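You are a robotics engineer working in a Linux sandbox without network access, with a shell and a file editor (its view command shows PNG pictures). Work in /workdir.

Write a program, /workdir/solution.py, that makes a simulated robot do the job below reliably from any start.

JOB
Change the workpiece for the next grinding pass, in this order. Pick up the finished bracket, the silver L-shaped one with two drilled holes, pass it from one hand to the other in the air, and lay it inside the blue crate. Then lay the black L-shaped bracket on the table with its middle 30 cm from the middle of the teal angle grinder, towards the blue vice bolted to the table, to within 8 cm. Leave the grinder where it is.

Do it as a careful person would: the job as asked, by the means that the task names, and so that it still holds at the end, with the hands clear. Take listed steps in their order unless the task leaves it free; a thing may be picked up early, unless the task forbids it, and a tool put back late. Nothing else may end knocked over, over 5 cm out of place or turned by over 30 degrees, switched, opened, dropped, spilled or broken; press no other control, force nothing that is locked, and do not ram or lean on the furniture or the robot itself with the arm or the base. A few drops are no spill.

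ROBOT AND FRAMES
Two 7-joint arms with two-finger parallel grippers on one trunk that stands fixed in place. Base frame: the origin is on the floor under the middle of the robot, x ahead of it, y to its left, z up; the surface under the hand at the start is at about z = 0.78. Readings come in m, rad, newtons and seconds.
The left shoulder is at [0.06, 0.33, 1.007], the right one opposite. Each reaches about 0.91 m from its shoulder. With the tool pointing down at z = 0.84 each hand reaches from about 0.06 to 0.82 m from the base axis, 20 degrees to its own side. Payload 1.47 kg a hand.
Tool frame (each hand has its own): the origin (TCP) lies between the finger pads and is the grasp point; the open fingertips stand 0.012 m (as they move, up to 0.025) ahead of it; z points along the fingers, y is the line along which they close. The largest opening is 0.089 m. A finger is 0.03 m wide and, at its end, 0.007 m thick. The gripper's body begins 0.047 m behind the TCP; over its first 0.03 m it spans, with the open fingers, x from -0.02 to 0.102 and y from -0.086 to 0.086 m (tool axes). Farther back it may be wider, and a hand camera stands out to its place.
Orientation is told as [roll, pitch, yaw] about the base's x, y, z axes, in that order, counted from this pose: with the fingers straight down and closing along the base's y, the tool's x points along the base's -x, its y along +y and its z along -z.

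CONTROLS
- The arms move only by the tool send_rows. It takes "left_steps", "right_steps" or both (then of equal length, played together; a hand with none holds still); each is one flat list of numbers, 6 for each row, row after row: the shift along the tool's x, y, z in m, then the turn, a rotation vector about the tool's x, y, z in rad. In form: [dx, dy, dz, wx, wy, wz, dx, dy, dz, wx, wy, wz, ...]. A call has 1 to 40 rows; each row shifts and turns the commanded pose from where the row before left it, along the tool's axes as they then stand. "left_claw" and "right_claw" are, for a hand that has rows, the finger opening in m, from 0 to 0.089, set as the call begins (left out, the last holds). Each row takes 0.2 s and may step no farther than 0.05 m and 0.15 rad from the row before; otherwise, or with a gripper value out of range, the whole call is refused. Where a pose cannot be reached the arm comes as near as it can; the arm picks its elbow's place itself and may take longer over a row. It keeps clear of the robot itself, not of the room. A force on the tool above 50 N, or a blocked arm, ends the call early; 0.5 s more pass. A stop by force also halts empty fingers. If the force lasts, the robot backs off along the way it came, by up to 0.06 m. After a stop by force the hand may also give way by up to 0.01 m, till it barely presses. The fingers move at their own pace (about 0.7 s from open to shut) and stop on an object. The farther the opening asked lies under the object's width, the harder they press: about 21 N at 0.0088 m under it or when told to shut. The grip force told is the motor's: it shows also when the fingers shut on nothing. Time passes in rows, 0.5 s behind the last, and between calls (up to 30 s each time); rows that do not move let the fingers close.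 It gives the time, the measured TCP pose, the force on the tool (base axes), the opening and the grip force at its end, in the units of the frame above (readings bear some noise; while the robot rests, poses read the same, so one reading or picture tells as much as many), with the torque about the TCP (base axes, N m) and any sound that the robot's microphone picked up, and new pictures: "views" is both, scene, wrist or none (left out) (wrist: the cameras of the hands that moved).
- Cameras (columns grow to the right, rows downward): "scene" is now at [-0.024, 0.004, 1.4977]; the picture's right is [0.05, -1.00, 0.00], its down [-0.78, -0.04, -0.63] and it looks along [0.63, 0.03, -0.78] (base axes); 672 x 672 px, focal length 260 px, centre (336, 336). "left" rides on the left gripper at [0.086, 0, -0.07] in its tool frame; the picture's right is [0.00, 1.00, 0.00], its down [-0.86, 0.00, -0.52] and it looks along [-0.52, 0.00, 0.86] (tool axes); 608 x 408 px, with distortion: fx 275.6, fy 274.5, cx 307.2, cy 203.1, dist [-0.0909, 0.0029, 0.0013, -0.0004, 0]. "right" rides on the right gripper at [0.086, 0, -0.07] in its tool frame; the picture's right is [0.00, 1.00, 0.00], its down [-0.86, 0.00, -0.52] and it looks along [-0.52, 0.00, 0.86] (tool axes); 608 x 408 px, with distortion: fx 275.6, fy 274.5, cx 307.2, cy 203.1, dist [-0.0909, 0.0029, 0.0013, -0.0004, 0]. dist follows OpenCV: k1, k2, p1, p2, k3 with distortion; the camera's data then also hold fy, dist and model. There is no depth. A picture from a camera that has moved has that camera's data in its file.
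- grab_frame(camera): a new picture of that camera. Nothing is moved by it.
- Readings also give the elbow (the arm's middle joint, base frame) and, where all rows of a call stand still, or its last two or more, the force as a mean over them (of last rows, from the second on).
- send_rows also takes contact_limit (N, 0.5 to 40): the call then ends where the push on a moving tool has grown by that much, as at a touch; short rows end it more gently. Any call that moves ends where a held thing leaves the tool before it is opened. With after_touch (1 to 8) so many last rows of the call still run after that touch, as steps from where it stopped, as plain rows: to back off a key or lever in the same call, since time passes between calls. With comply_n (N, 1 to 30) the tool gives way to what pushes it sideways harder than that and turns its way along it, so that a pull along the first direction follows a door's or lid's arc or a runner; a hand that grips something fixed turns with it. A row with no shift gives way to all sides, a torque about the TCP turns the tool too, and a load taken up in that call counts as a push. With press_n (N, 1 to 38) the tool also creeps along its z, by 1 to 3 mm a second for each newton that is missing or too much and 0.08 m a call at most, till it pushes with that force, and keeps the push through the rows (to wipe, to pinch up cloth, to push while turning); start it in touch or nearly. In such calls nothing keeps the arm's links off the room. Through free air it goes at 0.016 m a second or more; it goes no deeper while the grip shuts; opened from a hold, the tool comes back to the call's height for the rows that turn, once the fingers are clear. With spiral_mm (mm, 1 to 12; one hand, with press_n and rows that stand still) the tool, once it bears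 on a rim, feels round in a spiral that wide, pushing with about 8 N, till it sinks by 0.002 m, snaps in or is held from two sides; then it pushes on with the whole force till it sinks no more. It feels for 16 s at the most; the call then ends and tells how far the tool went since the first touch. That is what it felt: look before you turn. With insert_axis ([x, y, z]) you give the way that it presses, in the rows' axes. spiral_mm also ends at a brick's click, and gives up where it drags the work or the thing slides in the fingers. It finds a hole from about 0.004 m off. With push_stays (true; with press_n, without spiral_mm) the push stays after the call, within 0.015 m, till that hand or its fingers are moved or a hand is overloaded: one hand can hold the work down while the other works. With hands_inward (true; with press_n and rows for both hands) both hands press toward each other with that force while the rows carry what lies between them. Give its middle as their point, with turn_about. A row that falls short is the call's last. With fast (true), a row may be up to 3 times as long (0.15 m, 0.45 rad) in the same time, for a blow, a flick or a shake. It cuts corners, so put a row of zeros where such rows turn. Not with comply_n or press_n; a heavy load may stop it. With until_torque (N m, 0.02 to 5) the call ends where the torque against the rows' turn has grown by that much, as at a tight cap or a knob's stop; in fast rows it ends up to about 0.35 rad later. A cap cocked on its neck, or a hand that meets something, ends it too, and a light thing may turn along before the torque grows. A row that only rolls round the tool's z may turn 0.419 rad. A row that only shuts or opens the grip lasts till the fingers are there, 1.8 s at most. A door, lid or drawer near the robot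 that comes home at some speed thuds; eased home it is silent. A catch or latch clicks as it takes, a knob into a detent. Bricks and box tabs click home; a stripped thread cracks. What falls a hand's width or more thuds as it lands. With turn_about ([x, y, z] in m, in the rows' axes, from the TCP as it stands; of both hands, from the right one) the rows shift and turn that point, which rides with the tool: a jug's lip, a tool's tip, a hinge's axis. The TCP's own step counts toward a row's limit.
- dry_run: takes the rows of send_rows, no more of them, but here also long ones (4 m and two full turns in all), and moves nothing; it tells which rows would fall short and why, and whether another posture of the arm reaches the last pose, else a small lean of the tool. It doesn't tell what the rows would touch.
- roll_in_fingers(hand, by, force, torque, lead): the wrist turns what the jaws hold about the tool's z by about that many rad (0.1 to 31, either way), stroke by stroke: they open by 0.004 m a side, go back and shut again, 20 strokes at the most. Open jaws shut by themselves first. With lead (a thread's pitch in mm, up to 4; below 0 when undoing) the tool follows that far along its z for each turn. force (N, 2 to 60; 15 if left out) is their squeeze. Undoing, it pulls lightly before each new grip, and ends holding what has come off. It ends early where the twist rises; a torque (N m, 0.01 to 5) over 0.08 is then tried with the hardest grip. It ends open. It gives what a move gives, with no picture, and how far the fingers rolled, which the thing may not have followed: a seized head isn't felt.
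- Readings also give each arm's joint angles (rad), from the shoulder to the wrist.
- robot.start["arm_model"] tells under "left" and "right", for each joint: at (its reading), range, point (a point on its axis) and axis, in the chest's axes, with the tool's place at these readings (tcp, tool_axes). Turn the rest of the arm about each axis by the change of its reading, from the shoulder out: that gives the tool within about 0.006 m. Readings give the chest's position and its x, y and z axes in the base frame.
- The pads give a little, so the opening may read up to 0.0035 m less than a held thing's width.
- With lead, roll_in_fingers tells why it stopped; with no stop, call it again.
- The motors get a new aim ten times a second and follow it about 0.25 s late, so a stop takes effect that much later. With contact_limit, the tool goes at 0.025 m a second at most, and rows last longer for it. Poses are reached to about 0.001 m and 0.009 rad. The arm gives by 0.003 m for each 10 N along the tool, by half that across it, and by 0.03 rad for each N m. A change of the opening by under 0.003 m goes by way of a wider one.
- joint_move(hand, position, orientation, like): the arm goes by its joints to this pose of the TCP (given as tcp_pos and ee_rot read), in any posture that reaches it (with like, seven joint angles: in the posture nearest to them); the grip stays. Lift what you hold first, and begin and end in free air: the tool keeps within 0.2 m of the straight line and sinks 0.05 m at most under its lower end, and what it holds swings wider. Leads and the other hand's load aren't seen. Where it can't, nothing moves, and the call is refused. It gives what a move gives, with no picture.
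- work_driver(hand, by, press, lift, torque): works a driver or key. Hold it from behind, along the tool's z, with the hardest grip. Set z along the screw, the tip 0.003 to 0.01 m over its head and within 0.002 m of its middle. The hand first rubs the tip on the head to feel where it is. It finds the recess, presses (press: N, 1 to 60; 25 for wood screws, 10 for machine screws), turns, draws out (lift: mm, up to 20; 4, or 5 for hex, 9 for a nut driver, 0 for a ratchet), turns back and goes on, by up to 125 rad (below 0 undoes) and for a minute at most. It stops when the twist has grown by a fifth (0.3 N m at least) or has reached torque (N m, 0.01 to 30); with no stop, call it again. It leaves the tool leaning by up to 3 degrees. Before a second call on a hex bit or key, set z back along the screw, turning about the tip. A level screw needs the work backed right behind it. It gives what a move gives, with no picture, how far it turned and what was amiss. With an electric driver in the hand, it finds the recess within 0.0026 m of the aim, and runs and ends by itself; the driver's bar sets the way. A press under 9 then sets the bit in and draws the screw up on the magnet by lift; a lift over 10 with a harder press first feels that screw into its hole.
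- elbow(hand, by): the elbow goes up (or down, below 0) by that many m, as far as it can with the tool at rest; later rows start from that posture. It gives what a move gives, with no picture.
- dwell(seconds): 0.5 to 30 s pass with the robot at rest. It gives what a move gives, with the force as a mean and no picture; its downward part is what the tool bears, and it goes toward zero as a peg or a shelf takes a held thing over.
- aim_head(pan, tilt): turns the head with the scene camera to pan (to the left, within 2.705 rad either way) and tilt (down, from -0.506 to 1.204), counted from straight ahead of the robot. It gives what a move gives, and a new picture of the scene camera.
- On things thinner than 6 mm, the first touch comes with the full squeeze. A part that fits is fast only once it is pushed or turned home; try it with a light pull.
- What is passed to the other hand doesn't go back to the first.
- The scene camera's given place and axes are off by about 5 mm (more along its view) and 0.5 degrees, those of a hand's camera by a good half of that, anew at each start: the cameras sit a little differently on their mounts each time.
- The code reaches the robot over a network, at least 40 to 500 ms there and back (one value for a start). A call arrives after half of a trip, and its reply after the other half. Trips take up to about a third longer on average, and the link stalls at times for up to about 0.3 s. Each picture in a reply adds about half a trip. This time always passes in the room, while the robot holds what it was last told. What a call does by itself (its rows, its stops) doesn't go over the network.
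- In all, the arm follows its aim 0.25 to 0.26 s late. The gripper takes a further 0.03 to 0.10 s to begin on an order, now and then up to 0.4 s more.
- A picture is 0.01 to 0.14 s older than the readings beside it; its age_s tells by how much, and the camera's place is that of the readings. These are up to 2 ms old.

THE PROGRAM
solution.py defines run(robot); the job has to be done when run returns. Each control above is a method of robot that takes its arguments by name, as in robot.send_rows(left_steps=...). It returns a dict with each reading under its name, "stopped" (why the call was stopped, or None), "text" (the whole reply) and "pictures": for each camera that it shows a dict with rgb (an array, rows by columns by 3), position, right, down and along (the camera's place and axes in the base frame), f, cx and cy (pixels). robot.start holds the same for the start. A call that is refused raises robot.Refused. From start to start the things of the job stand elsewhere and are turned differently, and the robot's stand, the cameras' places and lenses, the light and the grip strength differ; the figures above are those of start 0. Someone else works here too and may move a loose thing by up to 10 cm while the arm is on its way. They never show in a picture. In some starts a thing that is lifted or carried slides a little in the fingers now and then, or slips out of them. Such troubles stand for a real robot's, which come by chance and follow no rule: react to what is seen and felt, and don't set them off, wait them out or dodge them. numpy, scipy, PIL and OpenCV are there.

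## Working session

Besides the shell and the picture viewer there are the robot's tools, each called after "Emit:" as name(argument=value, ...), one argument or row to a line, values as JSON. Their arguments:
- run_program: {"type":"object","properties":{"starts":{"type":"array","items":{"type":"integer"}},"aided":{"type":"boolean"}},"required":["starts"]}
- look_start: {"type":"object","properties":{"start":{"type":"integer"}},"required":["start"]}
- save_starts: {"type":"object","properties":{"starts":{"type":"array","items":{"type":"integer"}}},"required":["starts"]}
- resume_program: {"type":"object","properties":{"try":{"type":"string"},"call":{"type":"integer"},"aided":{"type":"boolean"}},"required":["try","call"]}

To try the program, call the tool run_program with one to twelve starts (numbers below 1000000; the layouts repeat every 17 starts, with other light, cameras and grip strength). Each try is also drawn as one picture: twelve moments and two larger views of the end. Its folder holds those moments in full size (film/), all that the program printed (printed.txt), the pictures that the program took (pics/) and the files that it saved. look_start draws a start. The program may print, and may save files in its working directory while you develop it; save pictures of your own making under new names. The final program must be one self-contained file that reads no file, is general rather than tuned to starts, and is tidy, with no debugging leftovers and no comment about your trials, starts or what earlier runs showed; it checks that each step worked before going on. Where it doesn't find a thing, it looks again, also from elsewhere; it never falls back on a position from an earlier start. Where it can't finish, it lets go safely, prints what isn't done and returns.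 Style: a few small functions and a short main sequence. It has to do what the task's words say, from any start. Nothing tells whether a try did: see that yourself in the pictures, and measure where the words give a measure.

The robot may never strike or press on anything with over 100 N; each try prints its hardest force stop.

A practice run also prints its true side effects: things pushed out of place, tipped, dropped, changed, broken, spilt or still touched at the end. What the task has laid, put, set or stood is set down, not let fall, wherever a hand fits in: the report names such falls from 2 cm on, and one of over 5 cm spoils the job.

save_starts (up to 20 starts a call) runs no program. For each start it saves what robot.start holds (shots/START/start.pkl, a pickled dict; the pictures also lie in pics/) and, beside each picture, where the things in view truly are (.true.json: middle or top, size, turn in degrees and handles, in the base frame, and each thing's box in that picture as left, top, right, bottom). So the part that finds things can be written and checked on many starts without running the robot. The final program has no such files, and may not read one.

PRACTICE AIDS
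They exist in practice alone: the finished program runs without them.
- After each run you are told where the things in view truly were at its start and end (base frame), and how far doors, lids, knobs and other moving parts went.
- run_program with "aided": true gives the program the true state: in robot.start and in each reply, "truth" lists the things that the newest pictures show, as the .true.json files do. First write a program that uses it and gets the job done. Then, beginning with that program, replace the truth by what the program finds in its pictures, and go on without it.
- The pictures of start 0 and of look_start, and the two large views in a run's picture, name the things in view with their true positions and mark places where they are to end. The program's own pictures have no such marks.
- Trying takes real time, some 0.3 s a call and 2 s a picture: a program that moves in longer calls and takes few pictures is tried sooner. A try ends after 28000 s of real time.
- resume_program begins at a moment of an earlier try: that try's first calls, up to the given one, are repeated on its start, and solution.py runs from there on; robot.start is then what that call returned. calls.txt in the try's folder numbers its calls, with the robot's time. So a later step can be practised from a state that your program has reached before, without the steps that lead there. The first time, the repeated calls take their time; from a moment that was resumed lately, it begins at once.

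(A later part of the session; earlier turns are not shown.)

```bash
cd /workdir/my; sed -n 480,1000p main.py
```

```text
def any_grips(bracket, hands, offsets=np.arange(-0.02, 0.15, 0.02)):
    """Grips all along both legs, upright or leaning."""
    choices = itertools.product(hands, (0, 1), (1, -1), offsets, np.arange(-0.3, 0.95, 0.15))
    return [(hand, grip_on(bracket, leg, side, offset, lean), abs(lean) + 10 * abs(offset) + 0.4 * leg)
            for hand, leg, side, offset, lean in choices]


def lifting_grips(bracket, hands):
    """Grips close enough to the balance point for the bracket to stay level."""
    return any_grips(bracket, hands, np.linspace(-0.02, 0.02, 5))


def giving_grips(bracket, hands):
    """Grips on the long leg that leave the other hand room by the balance point."""
    grips = [(grip_on(bracket, 0, side, -PASS_GAP / 2, lean), lean)
             for side in (1, -1) for lean in (0, 0.15, 0.3)]
    return [(hand, grip, 5 * lean + 0.2 * abs(heading(grip))) for hand in hands for grip, lean in grips]


def laden_points(held):
    """Points of a hand and the bracket that it holds, in the tool's frame."""
    return np.vstack([held.points(), hand_body(np.eye(4), LOOSE).points()])


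def room_along(path, held, obstacles):
    """The least room that a laden hand has along a path."""
    points = laden_points(held)
    return clearance(np.vstack([apply(pose, points) for pose in path]), obstacles)


def best_place(hand, tool, held, spots, obstacles):
    """The tool pose that lays `held` level at one of the (x, y, z, cost) spots, or None."""
    level = frame(yaw=heading(tool @ held.pose)) @ np.linalg.inv(held.pose)
    level = frame(*-apply(level, held.middle())) @ level
    points = apply(level, laden_points(held))
    best, least = None, np.inf
    for turn in np.radians(np.arange(-180, 180, 10)):
        costs = cramp(clearance(apply(frame(yaw=turn), points) + spots[:, None, :3], obstacles))
        costs += spots[:, 3]
        goal = frame(*spots[costs.argmin(), :3], yaw=turn) @ level
        cost = costs.min() + strain(hand, [goal, *way_up(goal)])
        cost += 0.15 * abs(turn_between(hand, tool, goal))
        if cost < least:
            best, least = goal, cost
    return best


def spots_about(middle, floor, reach, cost):
    """A grid of (x, y, z, cost) spots for a bracket's middle."""
    steps = np.arange(-reach, reach + 0.001, 0.01)
    return np.array([(middle[0] + x, middle[1] + y, FLOOR[floor] + TUBE / 2, cost * np.hypot(x, y))
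                     for x in steps for y in steps if np.hypot(x, y) <= reach])


def turn_between(hand, start, goal):
    """The turn about the vertical that keeps the last joint within its range."""
    change = twist(hand, goal) - twist(hand, start)
    return change + wrap(heading(goal) - heading(start) - change)


# ---------------------------------------------------------------- moving

class Arms:
    """The robot with its latest readings."""

    def __init__(self, robot):
        self.robot, self.state = robot, robot.start

    def pose(self, hand):
        roll, pitch, yaw = self.state[hand + "_ee_rot"]
        return frame(*self.state[hand + "_tcp_pos"], yaw, pitch, roll) @ frame(pitch=np.pi)

    def picture(self, camera):
        return self.robot.grab_frame(camera=camera)["pictures"][camera]

    def send(self, hand, rows, opening=None, **options):
        options[hand + "_steps"] = np.ravel(rows).tolist()
        if opening is not None:
            options[hand + "_claw"] = opening
        self.state = self.robot.send_rows(**options)
        return not self.state["stopped"]

    def move(self, hand, *goals, step=0.04, **options):
        """Go through the goals on straight lines; tells whether nothing stopped the hand."""
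        path = [self.pose(hand)]
        for goal in goals:
            path += line(hand, path[-1], goal, step)
        steps = [np.linalg.inv(a) @ b for a, b in zip(path, path[1:])]
        rows = [[*s[:3, 3], *Rotation.from_matrix(s[:3, :3]).as_rotvec()] for s in steps]
        return all(self.send(hand, rows[i:i + 40], **options) for i in range(0, len(rows), 40))

    def feel(self, hand, goal, force):
        """Go slowly to the goal or to a touch; gives the distance that is left."""
        self.move(hand, goal, step=0.01, contact_limit=force)
        return np.linalg.norm((self.pose(hand) - goal)[:3, 3])

    def fingers(self, hand, opening):
        self.send(hand, np.zeros(6), opening)

    def holds(self, hand):
        return TUBE - 0.006 < self.state[hand + "_width"] < 1.45 * TUBE and self.state[hand + "_grip_force"] > 5

    def swing(self, hand, goal):
        """Take the empty hand through free air to `goal`, arriving with the elbow up."""
        self.withdraw(hand)
        if self.state[hand + "_width"] < WIDE - 0.003:
            self.fingers(hand, WIDE)
        sign = np.sign(self.robot.start["arm_model"][hand]["axis"][0][2])
        turn = twist(hand, goal)
        angles = Rotation.from_matrix((goal @ frame(pitch=np.pi))[:3, :3]).as_euler("xyz")
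        try:
            self.state = self.robot.joint_move(
                hand=hand, position=goal[:3, 3].tolist(), orientation=angles.tolist(),
                like=[sign * wrap(heading(goal) - turn), 0.1, 0.0, 1.6, 0.0, 1.5, -sign * turn])
        except self.robot.Refused:
            self.move(hand, goal)
            self.state = self.robot.elbow(hand=hand, by=0.2)

    def withdraw(self, hand):
        """Open a hand and take it into free air."""
        if self.state[hand + "_width"] < LOOSE - 0.003:
            self.fingers(hand, LOOSE)
        tool = self.pose(hand)
        if tool[2, 2] > -0.5:
            self.move(hand, tool @ frame(z=-0.08), step=0.02)
        elif tool[2, 3] < CARRY - 0.04:
            self.move(hand, *way_up(raised(tool, TABLE + 0.04 - tool[2, 3])), step=0.025)

    def park(self, hand):
        """Swing the arm out to its side, clear of the head camera's view."""
        side = np.sign(SHOULDER[hand][1])
        goal = tool_pose([0.10, side * 0.76, 1.14], side * 1.1)
        if np.abs(self.pose(hand) - goal).max() > 0.03:
            self.swing(hand, goal)


def line(hand, start, goal, step):
    """Poses from start to goal, each near enough to the last for one row."""
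    shift, turn = (goal - start)[:3, 3], turn_between(hand, start, goal)
    lean = Rotation.from_matrix(start[:3, :3].T @ (frame(yaw=-turn) @ goal)[:3, :3]).as_rotvec()
    count = int(max(np.linalg.norm(shift) / step, (abs(turn) + np.linalg.norm(lean)) / 0.13)) + 1
    poses = []
    for part in np.arange(1, count + 1) / count:
        pose = frame(*start[:3, 3] + part * shift, yaw=part * turn)
        pose[:3, :3] = pose[:3, :3] @ start[:3, :3] @ Rotation.from_rotvec(part * lean).as_matrix()
        poses.append(pose)
    return poses


# ---------------------------------------------------------------- the job

class Bench(Arms):
    """The robot together with what it has last seen of the table."""

    def __init__(self, robot):
        super().__init__(robot)
        self.crate = self.grinder = self.vice = None
        self.holder = self.held = None      # a hand, and its bracket in the tool's frame
        self.last_held = None               # where that bracket's middle last was
        self.passed = False

    def view(self, camera, *screens):
        hands = [hand_body(self.pose(hand), self.state[hand + "_width"]) for hand in SHOULDER]
        return View(self.picture(camera), [*hands, *screens])

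    def obstacles(self):
        return [self.crate, self.grinder]

    def backdrop(self, spot):
        """Whether a spot is in the crate or on the table."""
        inside = np.abs(apply(np.linalg.inv(self.crate.pose), spot)) < np.divide(CRATE, 2)
        return "crate" if inside[:2].all() else "table"

    def load(self):
        """The held bracket in the base frame."""
        bracket = self.held.at(self.pose(self.holder) @ self.held.pose)
        self.last_held = bracket.middle()
        if not self.holds(self.holder):
            raise Trouble(f"the bracket is not in the {self.holder} hand")
        return bracket

    def place(self, spots):
        """The best tool pose for laying the held bracket at one of the spots, or None."""
        return best_place(self.holder, self.pose(self.holder), self.held, spots, self.obstacles())

    def target(self):
        """Where the black bracket's middle belongs."""
        middle = self.grinder.pose[:3, 3]
        way = (self.vice - middle) * [1, 1, 0]
        return middle + GRINDER_GAP * way / np.linalg.norm(way)


def survey(bench):
    """Clear the view and find the crate, the grinder and the vice with the head camera."""
    free_hands(bench)
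    crate = grinder = vice = None
    for pan, tilt in ((0.2, 0.9), (0.7, 0.75), (-0.4, 0.9), (0.0, 1.1)):
        view = View(bench.robot.aim_head(pan=pan, tilt=tilt)["pictures"]["scene"])
        crate, grinder = crate or see_crate(view), grinder or see_grinder(view)
        if crate and vice is None:
            vice = see_vice(view, crate)
        if grinder and vice is not None:
            bench.crate, bench.grinder, bench.vice = crate, grinder, vice
            return
    raise Trouble("cannot find all of the crate, the grinder and the vice")


def look_over(bench, spot):
    """Aim the nearer hand's camera at a spot from high above it; gives that hand."""
    hand = "left" if spot[1] > 0 else "right"
    for lean in np.arange(0.4, 1.2, 0.1):
        pose = tool_pose([*spot[:2], TABLE], bearing(spot - SHOULDER[hand]), lean) @ frame(0.14, 0, -0.32)
        if spare_reach(hand, pose) > 0.04:
            break
    bench.park(OTHER[hand])
    bench.swing(hand, pose)
    return hand


def look_at_crate(bench):
    hand = look_over(bench, bench.crate.middle())
    bench.crate = see_crate(bench.view(hand), [bench.crate]) or bench.crate


def sights(bench):
    """Cameras and what they look at: the head's, then the hands' all over the table."""
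    yield "scene", "table"
    yield look_over(bench, bench.crate.middle()), "crate"
    for spot in itertools.product((0.72, 0.42), (0.25, -0.1), [TABLE]):
        yield look_over(bench, spot), "table"


def find(bench, kind):
    """Look about for a bracket, and make sure of it from straight above."""
    walls = bench.crate.grown(0.01)
    for camera, backdrop in sights(bench):
        bracket = see_lying(bench.view(camera, walls), kind, backdrop)
        if bracket:
            bracket = see_lying(bench.view(look_over(bench, bracket.middle()), walls), kind, backdrop)
        if bracket and clearance(bracket.points(), bench.obstacles()) > -0.005:
            return bracket
    if bench.last_held is not None:
        hand = look_over(bench, bench.last_held)
        views = [bench.view(hand)]
        bench.move(hand, bench.pose(hand) @ frame(-0.03, 0.08, -0.08))
        bracket = see_leaning(views + [bench.view(hand)], kind, bench.last_held)
        if bracket:
            return bracket
    raise Trouble(f"cannot find the {kind} bracket")


def grasp(bench, bracket, hand, grip):
    """Close a hand on a bracket, after a last look that it still lies there."""
    hold = np.linalg.inv(bracket.pose) @ grip
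    over, back = way_up(grip)
    bench.park(OTHER[hand])
    bench.swing(hand, back)
    bench.move(hand, over, opening=OPEN)
    if bench.feel(hand, bracket.pose @ raised(hold, 0.07), 6) > 0.012:
        raise Trouble("something is in the hand's way")
    backdrop = bench.backdrop(grip[:3, 3]) if lies_flat(bracket) else "any"
    seen = see_again(bench.view(hand, bench.crate), bracket, backdrop)
    if seen is None:
        raise Trouble("the bracket is no longer where it was seen")
    if bench.feel(hand, seen.pose @ hold, 6) > 0.006:
        raise Trouble("the fingers did not get round the bracket")
    bench.fingers(hand, 0.0)
    bench.holder, bench.held = hand, seen.at(np.linalg.inv(hold))
    bench.load()


def carry(bench, *goals, **options):
    """Move the hand that holds a bracket, and see that it still does."""
    arrived = bench.move(bench.holder, *goals, step=0.025, **options)
    bench.load()
    if not arrived or np.abs(bench.pose(bench.holder) - goals[-1]).max() > 0.05:
        raise Trouble(f"the {bench.holder} hand did not get where it should")


def slide_clear(bench, liftable):
    """Slide the held bracket towards open space, to where it can be gripped for lifting."""
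    hand, tool, bracket = bench.holder, bench.pose(bench.holder), bench.load()
    space = bench.target() if bench.backdrop(tool[:3, 3]) == "table" else bench.crate.middle()
    least = min(0.01, room_along([tool], bench.held, bench.obstacles()) - 0.001)
    for length, turn in itertools.product((0.05, 0.08, 0.12, 0.17), (0, 0.4, -0.4, 0.8, -0.8, 1.2, -1.2)):
        way = unit(bearing(space - tool[:3, 3]) + turn)
        short, full = frame(*(length - 0.025) * way), frame(*length * way)
        if (strain(hand, [full @ tool]) < np.inf
                and room_along(line(hand, tool, full @ tool, 0.01), bench.held, bench.obstacles()) > least
                and all(liftable(bracket.at(shift @ bracket.pose)) for shift in (short, full))):
            carry(bench, full @ tool, contact_limit=12)
            break
    bench.withdraw(hand)


def pick_up(bench, bracket, hands, grips):
    """Get one of `grips` on a bracket; one that lies badly for that is first moved clear."""
    def liftable(lying):
        return lies_flat(lying) and best_grip(lying, grips(lying, hands), bench.obstacles())

    wanted = liftable(bracket)
    choice = wanted or best_grip(bracket, any_grips(bracket, hands), bench.obstacles())
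    if not choice:
        raise Trouble("there is no way to grip the bracket")
    grasp(bench, bracket, *choice)
    if not wanted:
        if lies_flat(bracket):
            slide_clear(bench, liftable)
        else:
            carry(bench, *way_up(bench.pose(bench.holder)))
        raise Trouble("the bracket had to be moved clear first")


def set_down(bench, goal):
    """Lower the held bracket till it rests, let go and draw the hand back."""
    left = bench.feel(bench.holder, raised(goal, -0.006), 10)
    bench.load()
    if left > 0.04:
        raise Trouble("the bracket met something on its way down")
    bench.withdraw(bench.holder)


def present(bench):
    """Hold the bracket out over free table, upright and facing the other hand."""
    spots = np.array([[(x, y, TABLE)] for x in (0.45, 0.48) for y in np.linspace(-0.1, 0.1, 11)])
    x, y, _ = spots[clearance(spots, bench.obstacles()).argmax(), 0]
    tool, bracket = bench.pose(bench.holder), bench.load()
    turn = frame(yaw=-heading(tool)) @ frame(*-apply(bracket.pose, bracket.boxes[0].mean(0)))
    level = frame(x, y, 1.0) @ turn @ tool
    upright = frame(x, y, 1.05, roll=-np.sign(SHOULDER[bench.holder][1]) * np.pi / 2) @ turn @ tool
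    carry(bench, raised(tool, 0.16), level, upright)


def taking_grip(bench, taker):
    """Look at how the bracket sits in the giver's hand; gives it and the grip from across."""
    tool, bracket = bench.pose(bench.holder), bench.load()
    leg = apply(bracket.pose, bracket.boxes[0].mean(0))
    slant = tool_pose(leg, 0.0) @ frame(roll=-np.sign(SHOULDER[taker][1]) * 0.75)
    bench.swing(taker, tool_pose([0.42, SHOULDER[taker][1] * 1.25, 1.14], 0.0, 0.4))
    bench.move(taker, slant @ frame(x=0.02, z=-0.18))
    bench.load()
    seen, scores = fit(partial(bracket_match, "any"), [bench.view(taker)], bracket,
                       [0.025, 0, 0.025, 0, 0.4, 0], tool[:3, 3])
    if scores.mean() < 0.43:
        raise Trouble("the bracket sits askew in the hand")
    flipped = Body(np.sort(seen.boxes * [1, -1, 1], axis=1), seen.pose @ frame(roll=np.pi))
    side = np.sign(seen.pose[:3, 0] @ tool[:3, 0])
    for offset in np.arange(0, 0.036, 0.001):
        grip = grip_on(flipped, 0, side, offset, 0) @ frame(z=0.014)
        if hand_body(tool, TUBE).distance(hand_body(grip, TUBE).points()) > 0.006:
            return flipped, grip
    raise Trouble("the bracket has slid too far in the hand")


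def hand_over(bench):
    """Pass the held bracket in the air; the giver lets go once the taker has it."""
    giver, taker = bench.holder, OTHER[bench.holder]
    bracket, grip = taking_grip(bench, taker)
    bench.move(taker, grip @ frame(z=-0.13), grip @ frame(z=-0.065), opening=OPEN, step=0.025)
    bench.load()
    if bench.feel(taker, grip, 5) > 0.006:
        raise Trouble("the hands got in each other's way")
    bench.fingers(taker, 0.0)
    if not bench.holds(taker):
        raise Trouble("the second hand did not get hold of the bracket")
    bench.holder, bench.held = taker, bracket.at(np.linalg.inv(grip) @ bracket.pose)
    bench.fingers(giver, OPEN)
    bench.withdraw(giver)
    bench.load()
    bench.passed = True
    bench.move(giver, tool_pose(grip[:3, 3] + [0, SHOULDER[giver][1] * 1.15, 0.04], 0.0))
    carry(bench, tool_pose([*grip[:2, 3], CARRY], 0.0))


def lay_in_crate(bench):
    """Lay the held bracket where it and the hand stay farthest from the crate's walls."""
    for _ in range(3):
        goal = bench.place(spots_about(bench.crate.middle(), "crate", 0.08, 1))
        if goal is None:
            break
        carry(bench, raised(goal, CARRY - goal[2, 3]))
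        seen = see_crate(bench.view("scene", bench.load().grown(0.008)), [bench.crate])
        if seen is None or np.linalg.norm(seen.middle() - bench.crate.middle()) < 0.03:
            set_down(bench, goal)
            return
        bench.crate = seen
    raise Trouble("cannot bring the bracket over the crate")


def put_away_finished(bench):
    """Pick up the silver bracket, pass it to the other hand and lay it in the crate."""
    taker = "left" if bench.crate.middle()[1] > 0 else "right"
    bracket = find(bench, "silver")
    look_at_crate(bench)
    if bench.passed:
        pick_up(bench, bracket, [taker], lifting_grips)
        carry(bench, *way_up(bench.pose(taker)))
    else:
        pick_up(bench, bracket, [OTHER[taker]], giving_grips)
        present(bench)
        hand_over(bench)
    lay_in_crate(bench)
    look_at_crate(bench)
    if not see_lying(bench.view(taker, bench.crate), "silver", "crate"):
        raise Trouble("the silver bracket does not lie in the crate")


def set_out_blank(bench):
    """Lay the black bracket at its distance from the grinder, towards the vice."""
    bracket = find(bench, "black")
    look_at_crate(bench)
    pick_up(bench, bracket, SHOULDER, lifting_grips)
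    tool, goal = bench.pose(bench.holder), bench.place(spots_about(bench.target(), "table", 0.04, 30))
    if goal is None:
        raise Trouble("there is no room for the black bracket by the grinder")
    path = [raised(tool, 0.045), raised(goal, 0.045)]
    if room_along(line(bench.holder, *path, 0.02), bench.held, bench.obstacles()) < 0.02:
        path = way_up(tool) + [raised(goal, 0.17)]
    carry(bench, *path)
    set_down(bench, goal)
    survey(bench)
    if np.linalg.norm(find(bench, "black").middle() - bench.target()) > 0.055:
        raise Trouble("the black bracket does not lie where it belongs")


def free_hands(bench):
    """Park both hands; a bracket that is still held goes back to where it came from."""
    for hand in sorted(SHOULDER, key=lambda hand: hand == bench.holder):
        if hand == bench.holder and bench.holds(hand):
            tool = bench.pose(hand)
            height = max(tool[2, 3], CARRY)
            bench.move(hand, tool_pose([*tool[:2, 3], height], heading(tool)), step=0.025)
            goal = bench.place(spots_about(bench.target() - [0.07, 0, 0], "table", 0.08, 5))
            if goal is None:
                goal = raised(bench.pose(hand), TABLE + TUBE - height)
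            bench.move(hand, raised(goal, height - goal[2, 3]), step=0.025)
            bench.feel(hand, raised(goal, -0.006), 10)
        bench.park(hand)


def attempt(bench, step):
    """Do a step, starting it afresh when it fails; tells whether it got done."""
    for _ in range(8):
        try:
            survey(bench)
            step(bench)
            return True
        except (Trouble, bench.robot.Refused) as trouble:
            print(f"Setback: {trouble}.")
    return False


def run(robot):
    bench = Bench(robot)
    if not attempt(bench, put_away_finished):
        print("Not done: the silver bracket is not laid in the crate, the black one not set out.")
    elif not attempt(bench, set_out_blank):
        print("Not done: the black bracket is not laid by the grinder.")
    else:
        print("Done.")
    free_hands(bench)
```

```bash
cd /workdir/my; cat t13.py; echo ------; cat dev.py; echo ------; cat stage.py; echo -----; cat spy.py; echo -----; cat build.py; echo ----; cat ed.py; ls /workdir /workdir/data; ps aux | grep python | head
```

```text
exec(open('dev.py').read())
cv2.setNumThreads(1)
def bars(image, angle, backdrop):
    grey = np.clip((0.26 - np.abs(image[..., 1:] - 0.03).max(-1)) / 0.1, 0, 1)
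    rise = np.fmin(*[stands_out(image - shifted(image, gap * unit(angle + np.pi / 2)), backdrop)
                     for gap in (0.03, -0.03)])
    return grey * np.clip(rise / 0.8, 0, 1)
_so=stands_out
def stands_out(step,backdrop):
    return np.maximum(_so(step,'table'),_so(step,'crate')) if backdrop=='both' else _so(step,backdrop)
BD=sys.argv[3]
def bar_layer(views, grid):
    images = [view.colours(grid) for view in views]
    votes = np.array([[bars(image, angle, BD) for image in images] for angle in np.arange(8) * np.pi / 8])
    return cv2.blur((np.nansum(votes, 1) / (np.isfinite(votes).sum(1) + 0.7)).max(0), (3, 3))[::2, ::2]
def leaning_shapes(views, kind, walls):
    grids = [map_grid(frame(0.55, 0.1, TABLE + h), (0.9, 1.3)) for h in np.arange(0, 0.22, 2 * CELL)]
    volume = np.dstack([bar_layer(views, grid) * (walls.distance(grid[::2, ::2, None]) > 0) for grid in grids])
    ways = Rotation.random(4000, 0).apply([1, 0, 0])
    rays = ways.T[..., None] * np.arange(3, 19, 2)
    found = []
    for cell in np.argwhere(volume > np.percentile(volume, 98.5)):
        legs = ndimage.map_coordinates(volume, cell[:, None, None] + rays, order=0).mean(1)
        first = legs.argmax()
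        second = np.argmax(legs * (abs(ways @ ways[first]) < 0.08))
        found.append((legs[first] * legs[second], cell, ways[[first, second]]))
    while found:
        strength, cell, legs = max(found, key=lambda f: f[0])
        found = [f for f in found if np.linalg.norm(f[1] - cell) > 5]
        corner = frame(*grids[0][0, 0] + 2 * CELL * cell)
        corner[:3, :3] = Rotation.align_vectors(legs[::int(np.sign(np.cross(*legs)[2]))], np.eye(3)[:2])[0].as_matrix()
        corner = corner @ frame(-TUBE / 2, -TUBE / 2)
        yield strength, [bracket_body(kind, 1, corner), bracket_body(kind, -1, corner @ frame(yaw=np.pi / 2))]
ims=[]
for n,L in runs(sys.argv[1]):
    k=[i for i,e in enumerate(L) if 'spot' in e][0]; t=L[k]['truth'][NAME['silver']]
    if n.endswith('61') and sys.argv[2]=='b.pk': continue
    vs=[View(pic(e),hands(e)+[tcrate(e['truth']).grown(.01)]) for e in L[k-7:k-1]]
    t0=time.time(); out=[]
    for st,gs in itertools.islice(leaning_shapes(vs,'silver',tcrate(L[k]['truth']).grown(.01)),3):
        b,sc=best_fit(partial(bracket_match,BD),vs[1:],gs,(.02,.02,.02,.2,.2,.12))
        print(n[9:],t['tilt'],'%.0fs st %.2f sc %.2f'%(time.time()-t0,st,sc),np.round((b.middle()-t['centre'])*1000),round(np.degrees(np.arccos(b.pose[2,2]))),np.round([shade(v,b) for v in vs],1),np.round([hole_contrast(v,b) for v in vs],1),flush=True)
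------
import glob,pickle,time,sys
exec(open('/workdir/my/main.py').read())
from sheet import tile
import truth as TR
NAME={'silver':'drilled steel bracket','black':'black steel bracket'}
def runs(pat='*'):
    for f in sorted(glob.glob(f'/workdir/data/{pat}.pkl')):
        L=pickle.load(open(f,'rb'))
        for e in L: e['tag']=e['tag'].replace('find/find','find')
        yield f.split('/')[-1][:-4],L
def pic(e):
    p=dict(e['picture']); p['rgb']=cv2.imdecode(p['rgb'],1); return p
def tb(t,kind):
    a=np.radians(t['yaw']-90); L=LEGS[kind]; m=1
    if t['tilt']>90: m=-1; a+=np.pi
    return bracket_body(kind,m,frame(*t['centre'],yaw=a)@frame(-L[0]/2,-m*L[1]/2))
def tcrate(T):
    c=T['finished parts crate']; return crate_body(frame(*c['centre'][:2],TABLE,np.radians(c['yaw'])))
def arms_of(e):
    A=Arms.__new__(Arms); A.state=e['state']; return A
def hands(e):
    A=arms_of(e); return [hand_body(A.pose(h),A.state[h+'_width']) for h in SHOULDER]
def err(b,t): return np.round((b.middle()-t.middle())*1000).astype(int).tolist(),round(np.degrees(wrap(heading(b.pose)-heading(t.pose))),1)
def draw(v,bodies,cols=((0,255,0),(0,0,255),(255,255,0),(255,0,255))):
    im=v.camera['rgb'][:,:,::-1].copy()
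    for b,col in zip(bodies,cols):
        for lo,hi in b.boxes:
            for ax in range(3):
                for c in itertools.product(*[(lo[k],hi[k]) if k!=ax else (0,) for k in range(3)]):
                    P=np.tile(np.array(c,float),(30,1)); P[:,ax]=np.linspace(lo[ax],hi[ax],30)
                    for x,y in zip(*v.pixels(apply(b.pose,P))):
                        if abs(x)<2000 and abs(y)<2000: cv2.circle(im,(int(round(x)),int(round(y))),1,col,-1)
    return im
def shapes(v,kind,backdrop): return sorted(l_shapes([v],kind,backdrop,frame(0.55,0,FLOOR[backdrop]+TUBE/2),(1.0,1.6)),key=lambda s:-s[0])[:5]
def explain(v,kind,backdrop,t=None):
    out=[]
    for strength,guesses in shapes(v,kind,backdrop):
        b,score=best_fit(partial(bracket_match,backdrop),[v],guesses,LYING)
        out.append('[st %.2f sc %.2f sh %.2f h %.2f e %s]'%(strength,score,shade(v,b),hole_contrast(v,b),int(1000*np.abs(b.points()-t.points()).max()) if t else np.round(b.middle(),2)))
    return ' '.join(out)
------

# ================= development only: staged troubles
SCEN=__SCEN__
_n=int(os.path.basename(os.getcwd()).split('start')[-1]) if 'start' in os.getcwd() else -1
_todo=[list(x) for x in SCEN.get(_n,[])]
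_find=find
class Enough(Exception): pass
def find(bench,kind):
    if ['record'] in _todo and len(_todo)==1:
        for camera,backdrop in sights(bench): bench.view(camera)
        hand=look_over(bench,bench.last_held); bench.view(hand)
        bench.move(hand,bench.pose(hand)@frame(-0.03,0.08,-0.08)); bench.view(hand)
        bench.robot.log[-1]['spot']=bench.last_held
        t=bench.robot.truth[{'silver':'drilled steel bracket','black':'black steel bracket'}[kind]]
        bench.view(look_over(bench,np.array(t['centre'])))
        print('RECORDED',np.round(bench.last_held,2),t['tilt'],t['foot_top_z']); raise Enough
    b=_find(bench,kind)
    for ev in _todo:
        if ev[0]=='stale' and ev[1]==kind:
            _todo.remove(ev); print('STAGED',ev); return b.at(b.pose@frame(*ev[2]))
    return b
_send=Arms.send
def send(self,hand,rows,opening=None,**o):
    fr=sys._getframe(1); names=[]
    while fr: names.append(fr.f_code.co_name); fr=fr.f_back
    names=[n for n in names if n in TAGS]
    for ev in _todo:
        if ev[0]=='drop' and names and names[0]==ev[1] and names[-1]==ev[3] and self.holds(hand) and np.size(rows)>6:
            _todo.remove(ev); k=max(1,int(len(rows)*ev[2]))
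            _send(self,hand,rows[:k],opening,**o)
            print('STAGED',ev,np.round(self.pose(hand)[:3,3],3))
            _send(self,hand,np.zeros(12),0.06); _send(self,hand,np.zeros(6),0.0)
            return False
    return _send(self,hand,rows,opening,**o)
Arms.send=send
_run0=_run
def _run(robot):
    for ev in list(_todo):
        if ev[0]=='shove':
            b=Bench(robot); survey(b); br=_find(b,ev[1]); look_at_crate(b)
            m=br.middle(); M=frame(m[0]+ev[2][0],m[1]+ev[2][1],0,ev[2][2])@frame(-m[0],-m[1]); to=br.at(M@br.pose)
            opts=[(h,g,c) for h,g,c in any_grips(to,['right'] if ev[1]=='silver' else SHOULDER) if strain(h,[np.linalg.inv(M)@g])<np.inf]
            h,g=best_grip(to,opts,b.obstacles()); b.park(OTHER[h]); grasp(b,br,h,np.linalg.inv(M)@g)
            b.move(h,g,step=0.01); b.withdraw(h); robot.start=dict(robot.start,**b.state); _todo.remove(ev); print('STAGED',ev,'room %.3f'%clearance(to.points(),b.obstacles()))
    try: _run0(robot)
    except Enough: pass
-----

# ================= development only
import pickle, os, time, sys
TAGS='put_away_finished set_out_blank survey look_at_crate find grasp slide_clear set_down present taking_grip hand_over lay_in_crate free_hands'.split()
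class Spy:
    def __init__(s,r):
        s.r=r; s.start=r.start; s.Refused=r.Refused; s.log=[]; s.state=r.start; s.truth={}; s.tag=''; s.note(r.start)
    def note(s,out):
        for t in out.get('truth',[]): s.truth[t['name']]=t
    def __getattr__(s,name):
        def call(**kw):
            fr=sys._getframe(1); names=[]
            while fr: names.append(fr.f_code.co_name); fr=fr.f_back
            names=[n for n in names if n in TAGS]; s.tag='/'.join([{'put_away_finished':'S','set_out_blank':'B'}.get(n,n) for n in names[::-1]])
            try: out=getattr(s.r,name)(**kw)
            except s.Refused as e:
                print('  REFUSED',s.tag,name,e,kw if name!='send_rows' else '',file=s.f,flush=True); raise
            s.note(out)
            if 'clock' in out: s.state=out
            for c,p in (out.get('pictures') or {}).items():
                q=dict(p); q['rgb']=cv2.imencode('.png',p['rgb'])[1]
                s.log.append(dict(tag=s.tag,camera=c,picture=q,truth=dict(s.truth),state={k:v for k,v in s.state.items() if k not in('pictures','truth','text','arm_model')}))
            h=kw.get('hand') or ('left' if 'left_steps' in kw else 'right' if 'right_steps' in kw else None)
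            if h and 'clock' in out:
                A=Arms(s); A.state=out; P=A.pose(h); rel=''
                for n in ('drilled steel bracket','black steel bracket'):
                    t=s.truth.get(n)
                    if t and A.holds(h) and np.linalg.norm(P[:3,3]-t['centre'])<0.15:
                        rel+=' in hand %s tilt %s'%(np.round(apply(np.linalg.inv(P),t['centre'])*1000),t['tilt'])
                print('  %.1f %s %s %s n%d p%s hd%.0f w%.4f g%.0f fz%.1f j%s%s %s'%(out['clock'],s.tag,name[:5],h[0],len(kw.get(h+'_steps',[]))//6,np.round(P[:3,3],3),np.degrees(heading(P)),out[h+'_width'],out[h+'_grip_force'],out[h+'_wrist_force'][2],np.round(out[h+'_joint angles'],1),rel,(out['stopped'] or '').replace('the force on the tool changed by as much as was asked','touch').split('; the comm')[0][:150]),{k:v for k,v in out.items() if k not in s.start and k!='pictures' and 'joints allow' not in k and 'mean' not in k and k!='truth'} or '',file=s.f,flush=True)
            return out
        return call
    def save(s):
        os.makedirs('/workdir/data',exist_ok=True)
        pickle.dump(s.log,open('/workdir/data/'+os.path.basename(os.getcwd())+'.pkl','wb'))
_run=run
def run(robot):
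    spy=Spy(robot); spy.f=open('trace.txt','w')
    try: _run(spy)
    finally: spy.save()
-----
import sys
s=open('/workdir/my/main.py').read()+open('/workdir/my/spy.py').read()
if len(sys.argv)>1: s+=open('/workdir/my/stage.py').read().replace('__SCEN__',sys.argv[1].replace(',S)',",'put_away_finished')").replace(',B)',",'set_out_blank')"))
compile(s,'solution.py','exec')
open('/workdir/solution.py','w').write(s)
----
s=open('/workdir/my/main.py').read()
def rep(a,b,n=1):
    global s
    assert s.count(a)==n,(s.count(a),a)
    s=s.replace(a,b)
def between(a,b,new):
    global s
    i=s.index(a); j=s.index(b,i) if b else len(s)
    s=s[:i]+new+s[j:]
def save():
    compile(s,'main.py','exec'); open('/workdir/my/main.py','w').write(s)
/workdir:
data
my
pics
runs
shots
solution.py
start0

/workdir/data:
004_start0.pkl
005_start0.pkl
006_start1.pkl
006_start10.pkl
006_start11.pkl
006_start12.pkl
006_start2.pkl
006_start3.pkl
006_start4.pkl
006_start5.pkl
006_start6.pkl
006_start7.pkl
006_start8.pkl
006_start9.pkl
007_start20.pkl
007_start21.pkl
007_start22.pkl
008_start101.pkl
008_start202.pkl
008_start30.pkl
008_start303.pkl
008_start31.pkl
008_start32.pkl
008_start33.pkl
008_start404.pkl
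008_start505.pkl
008_start606.pkl
008_start707.pkl
008_start808.pkl
009_start34.pkl
009_start37.pkl
009_start39.pkl
009_start41.pkl
009_start44.pkl
009_start47.pkl
010_start52.pkl
010_start53.pkl
010_start54.pkl
010_start55.pkl
010_start57.pkl
010_start58.pkl
011_start1001.pkl
011_start123456.pkl
011_start2002.pkl
011_start3003.pkl
011_start4004.pkl
011_start5005.pkl
011_start6006.pkl
011_start654321.pkl
011_start7007.pkl
011_start8008.pkl
011_start9009.pkl
011_start999983.pkl
012_start60.pkl
012_start61.pkl
012_start62.pkl
012_start63.pkl
012_start64.pkl
012_start65.pkl
012_start66.pkl
012_start71.pkl
agent     3570  0.0  0.0   4320  2664 ?        S    16:05   0:00 grep python
```

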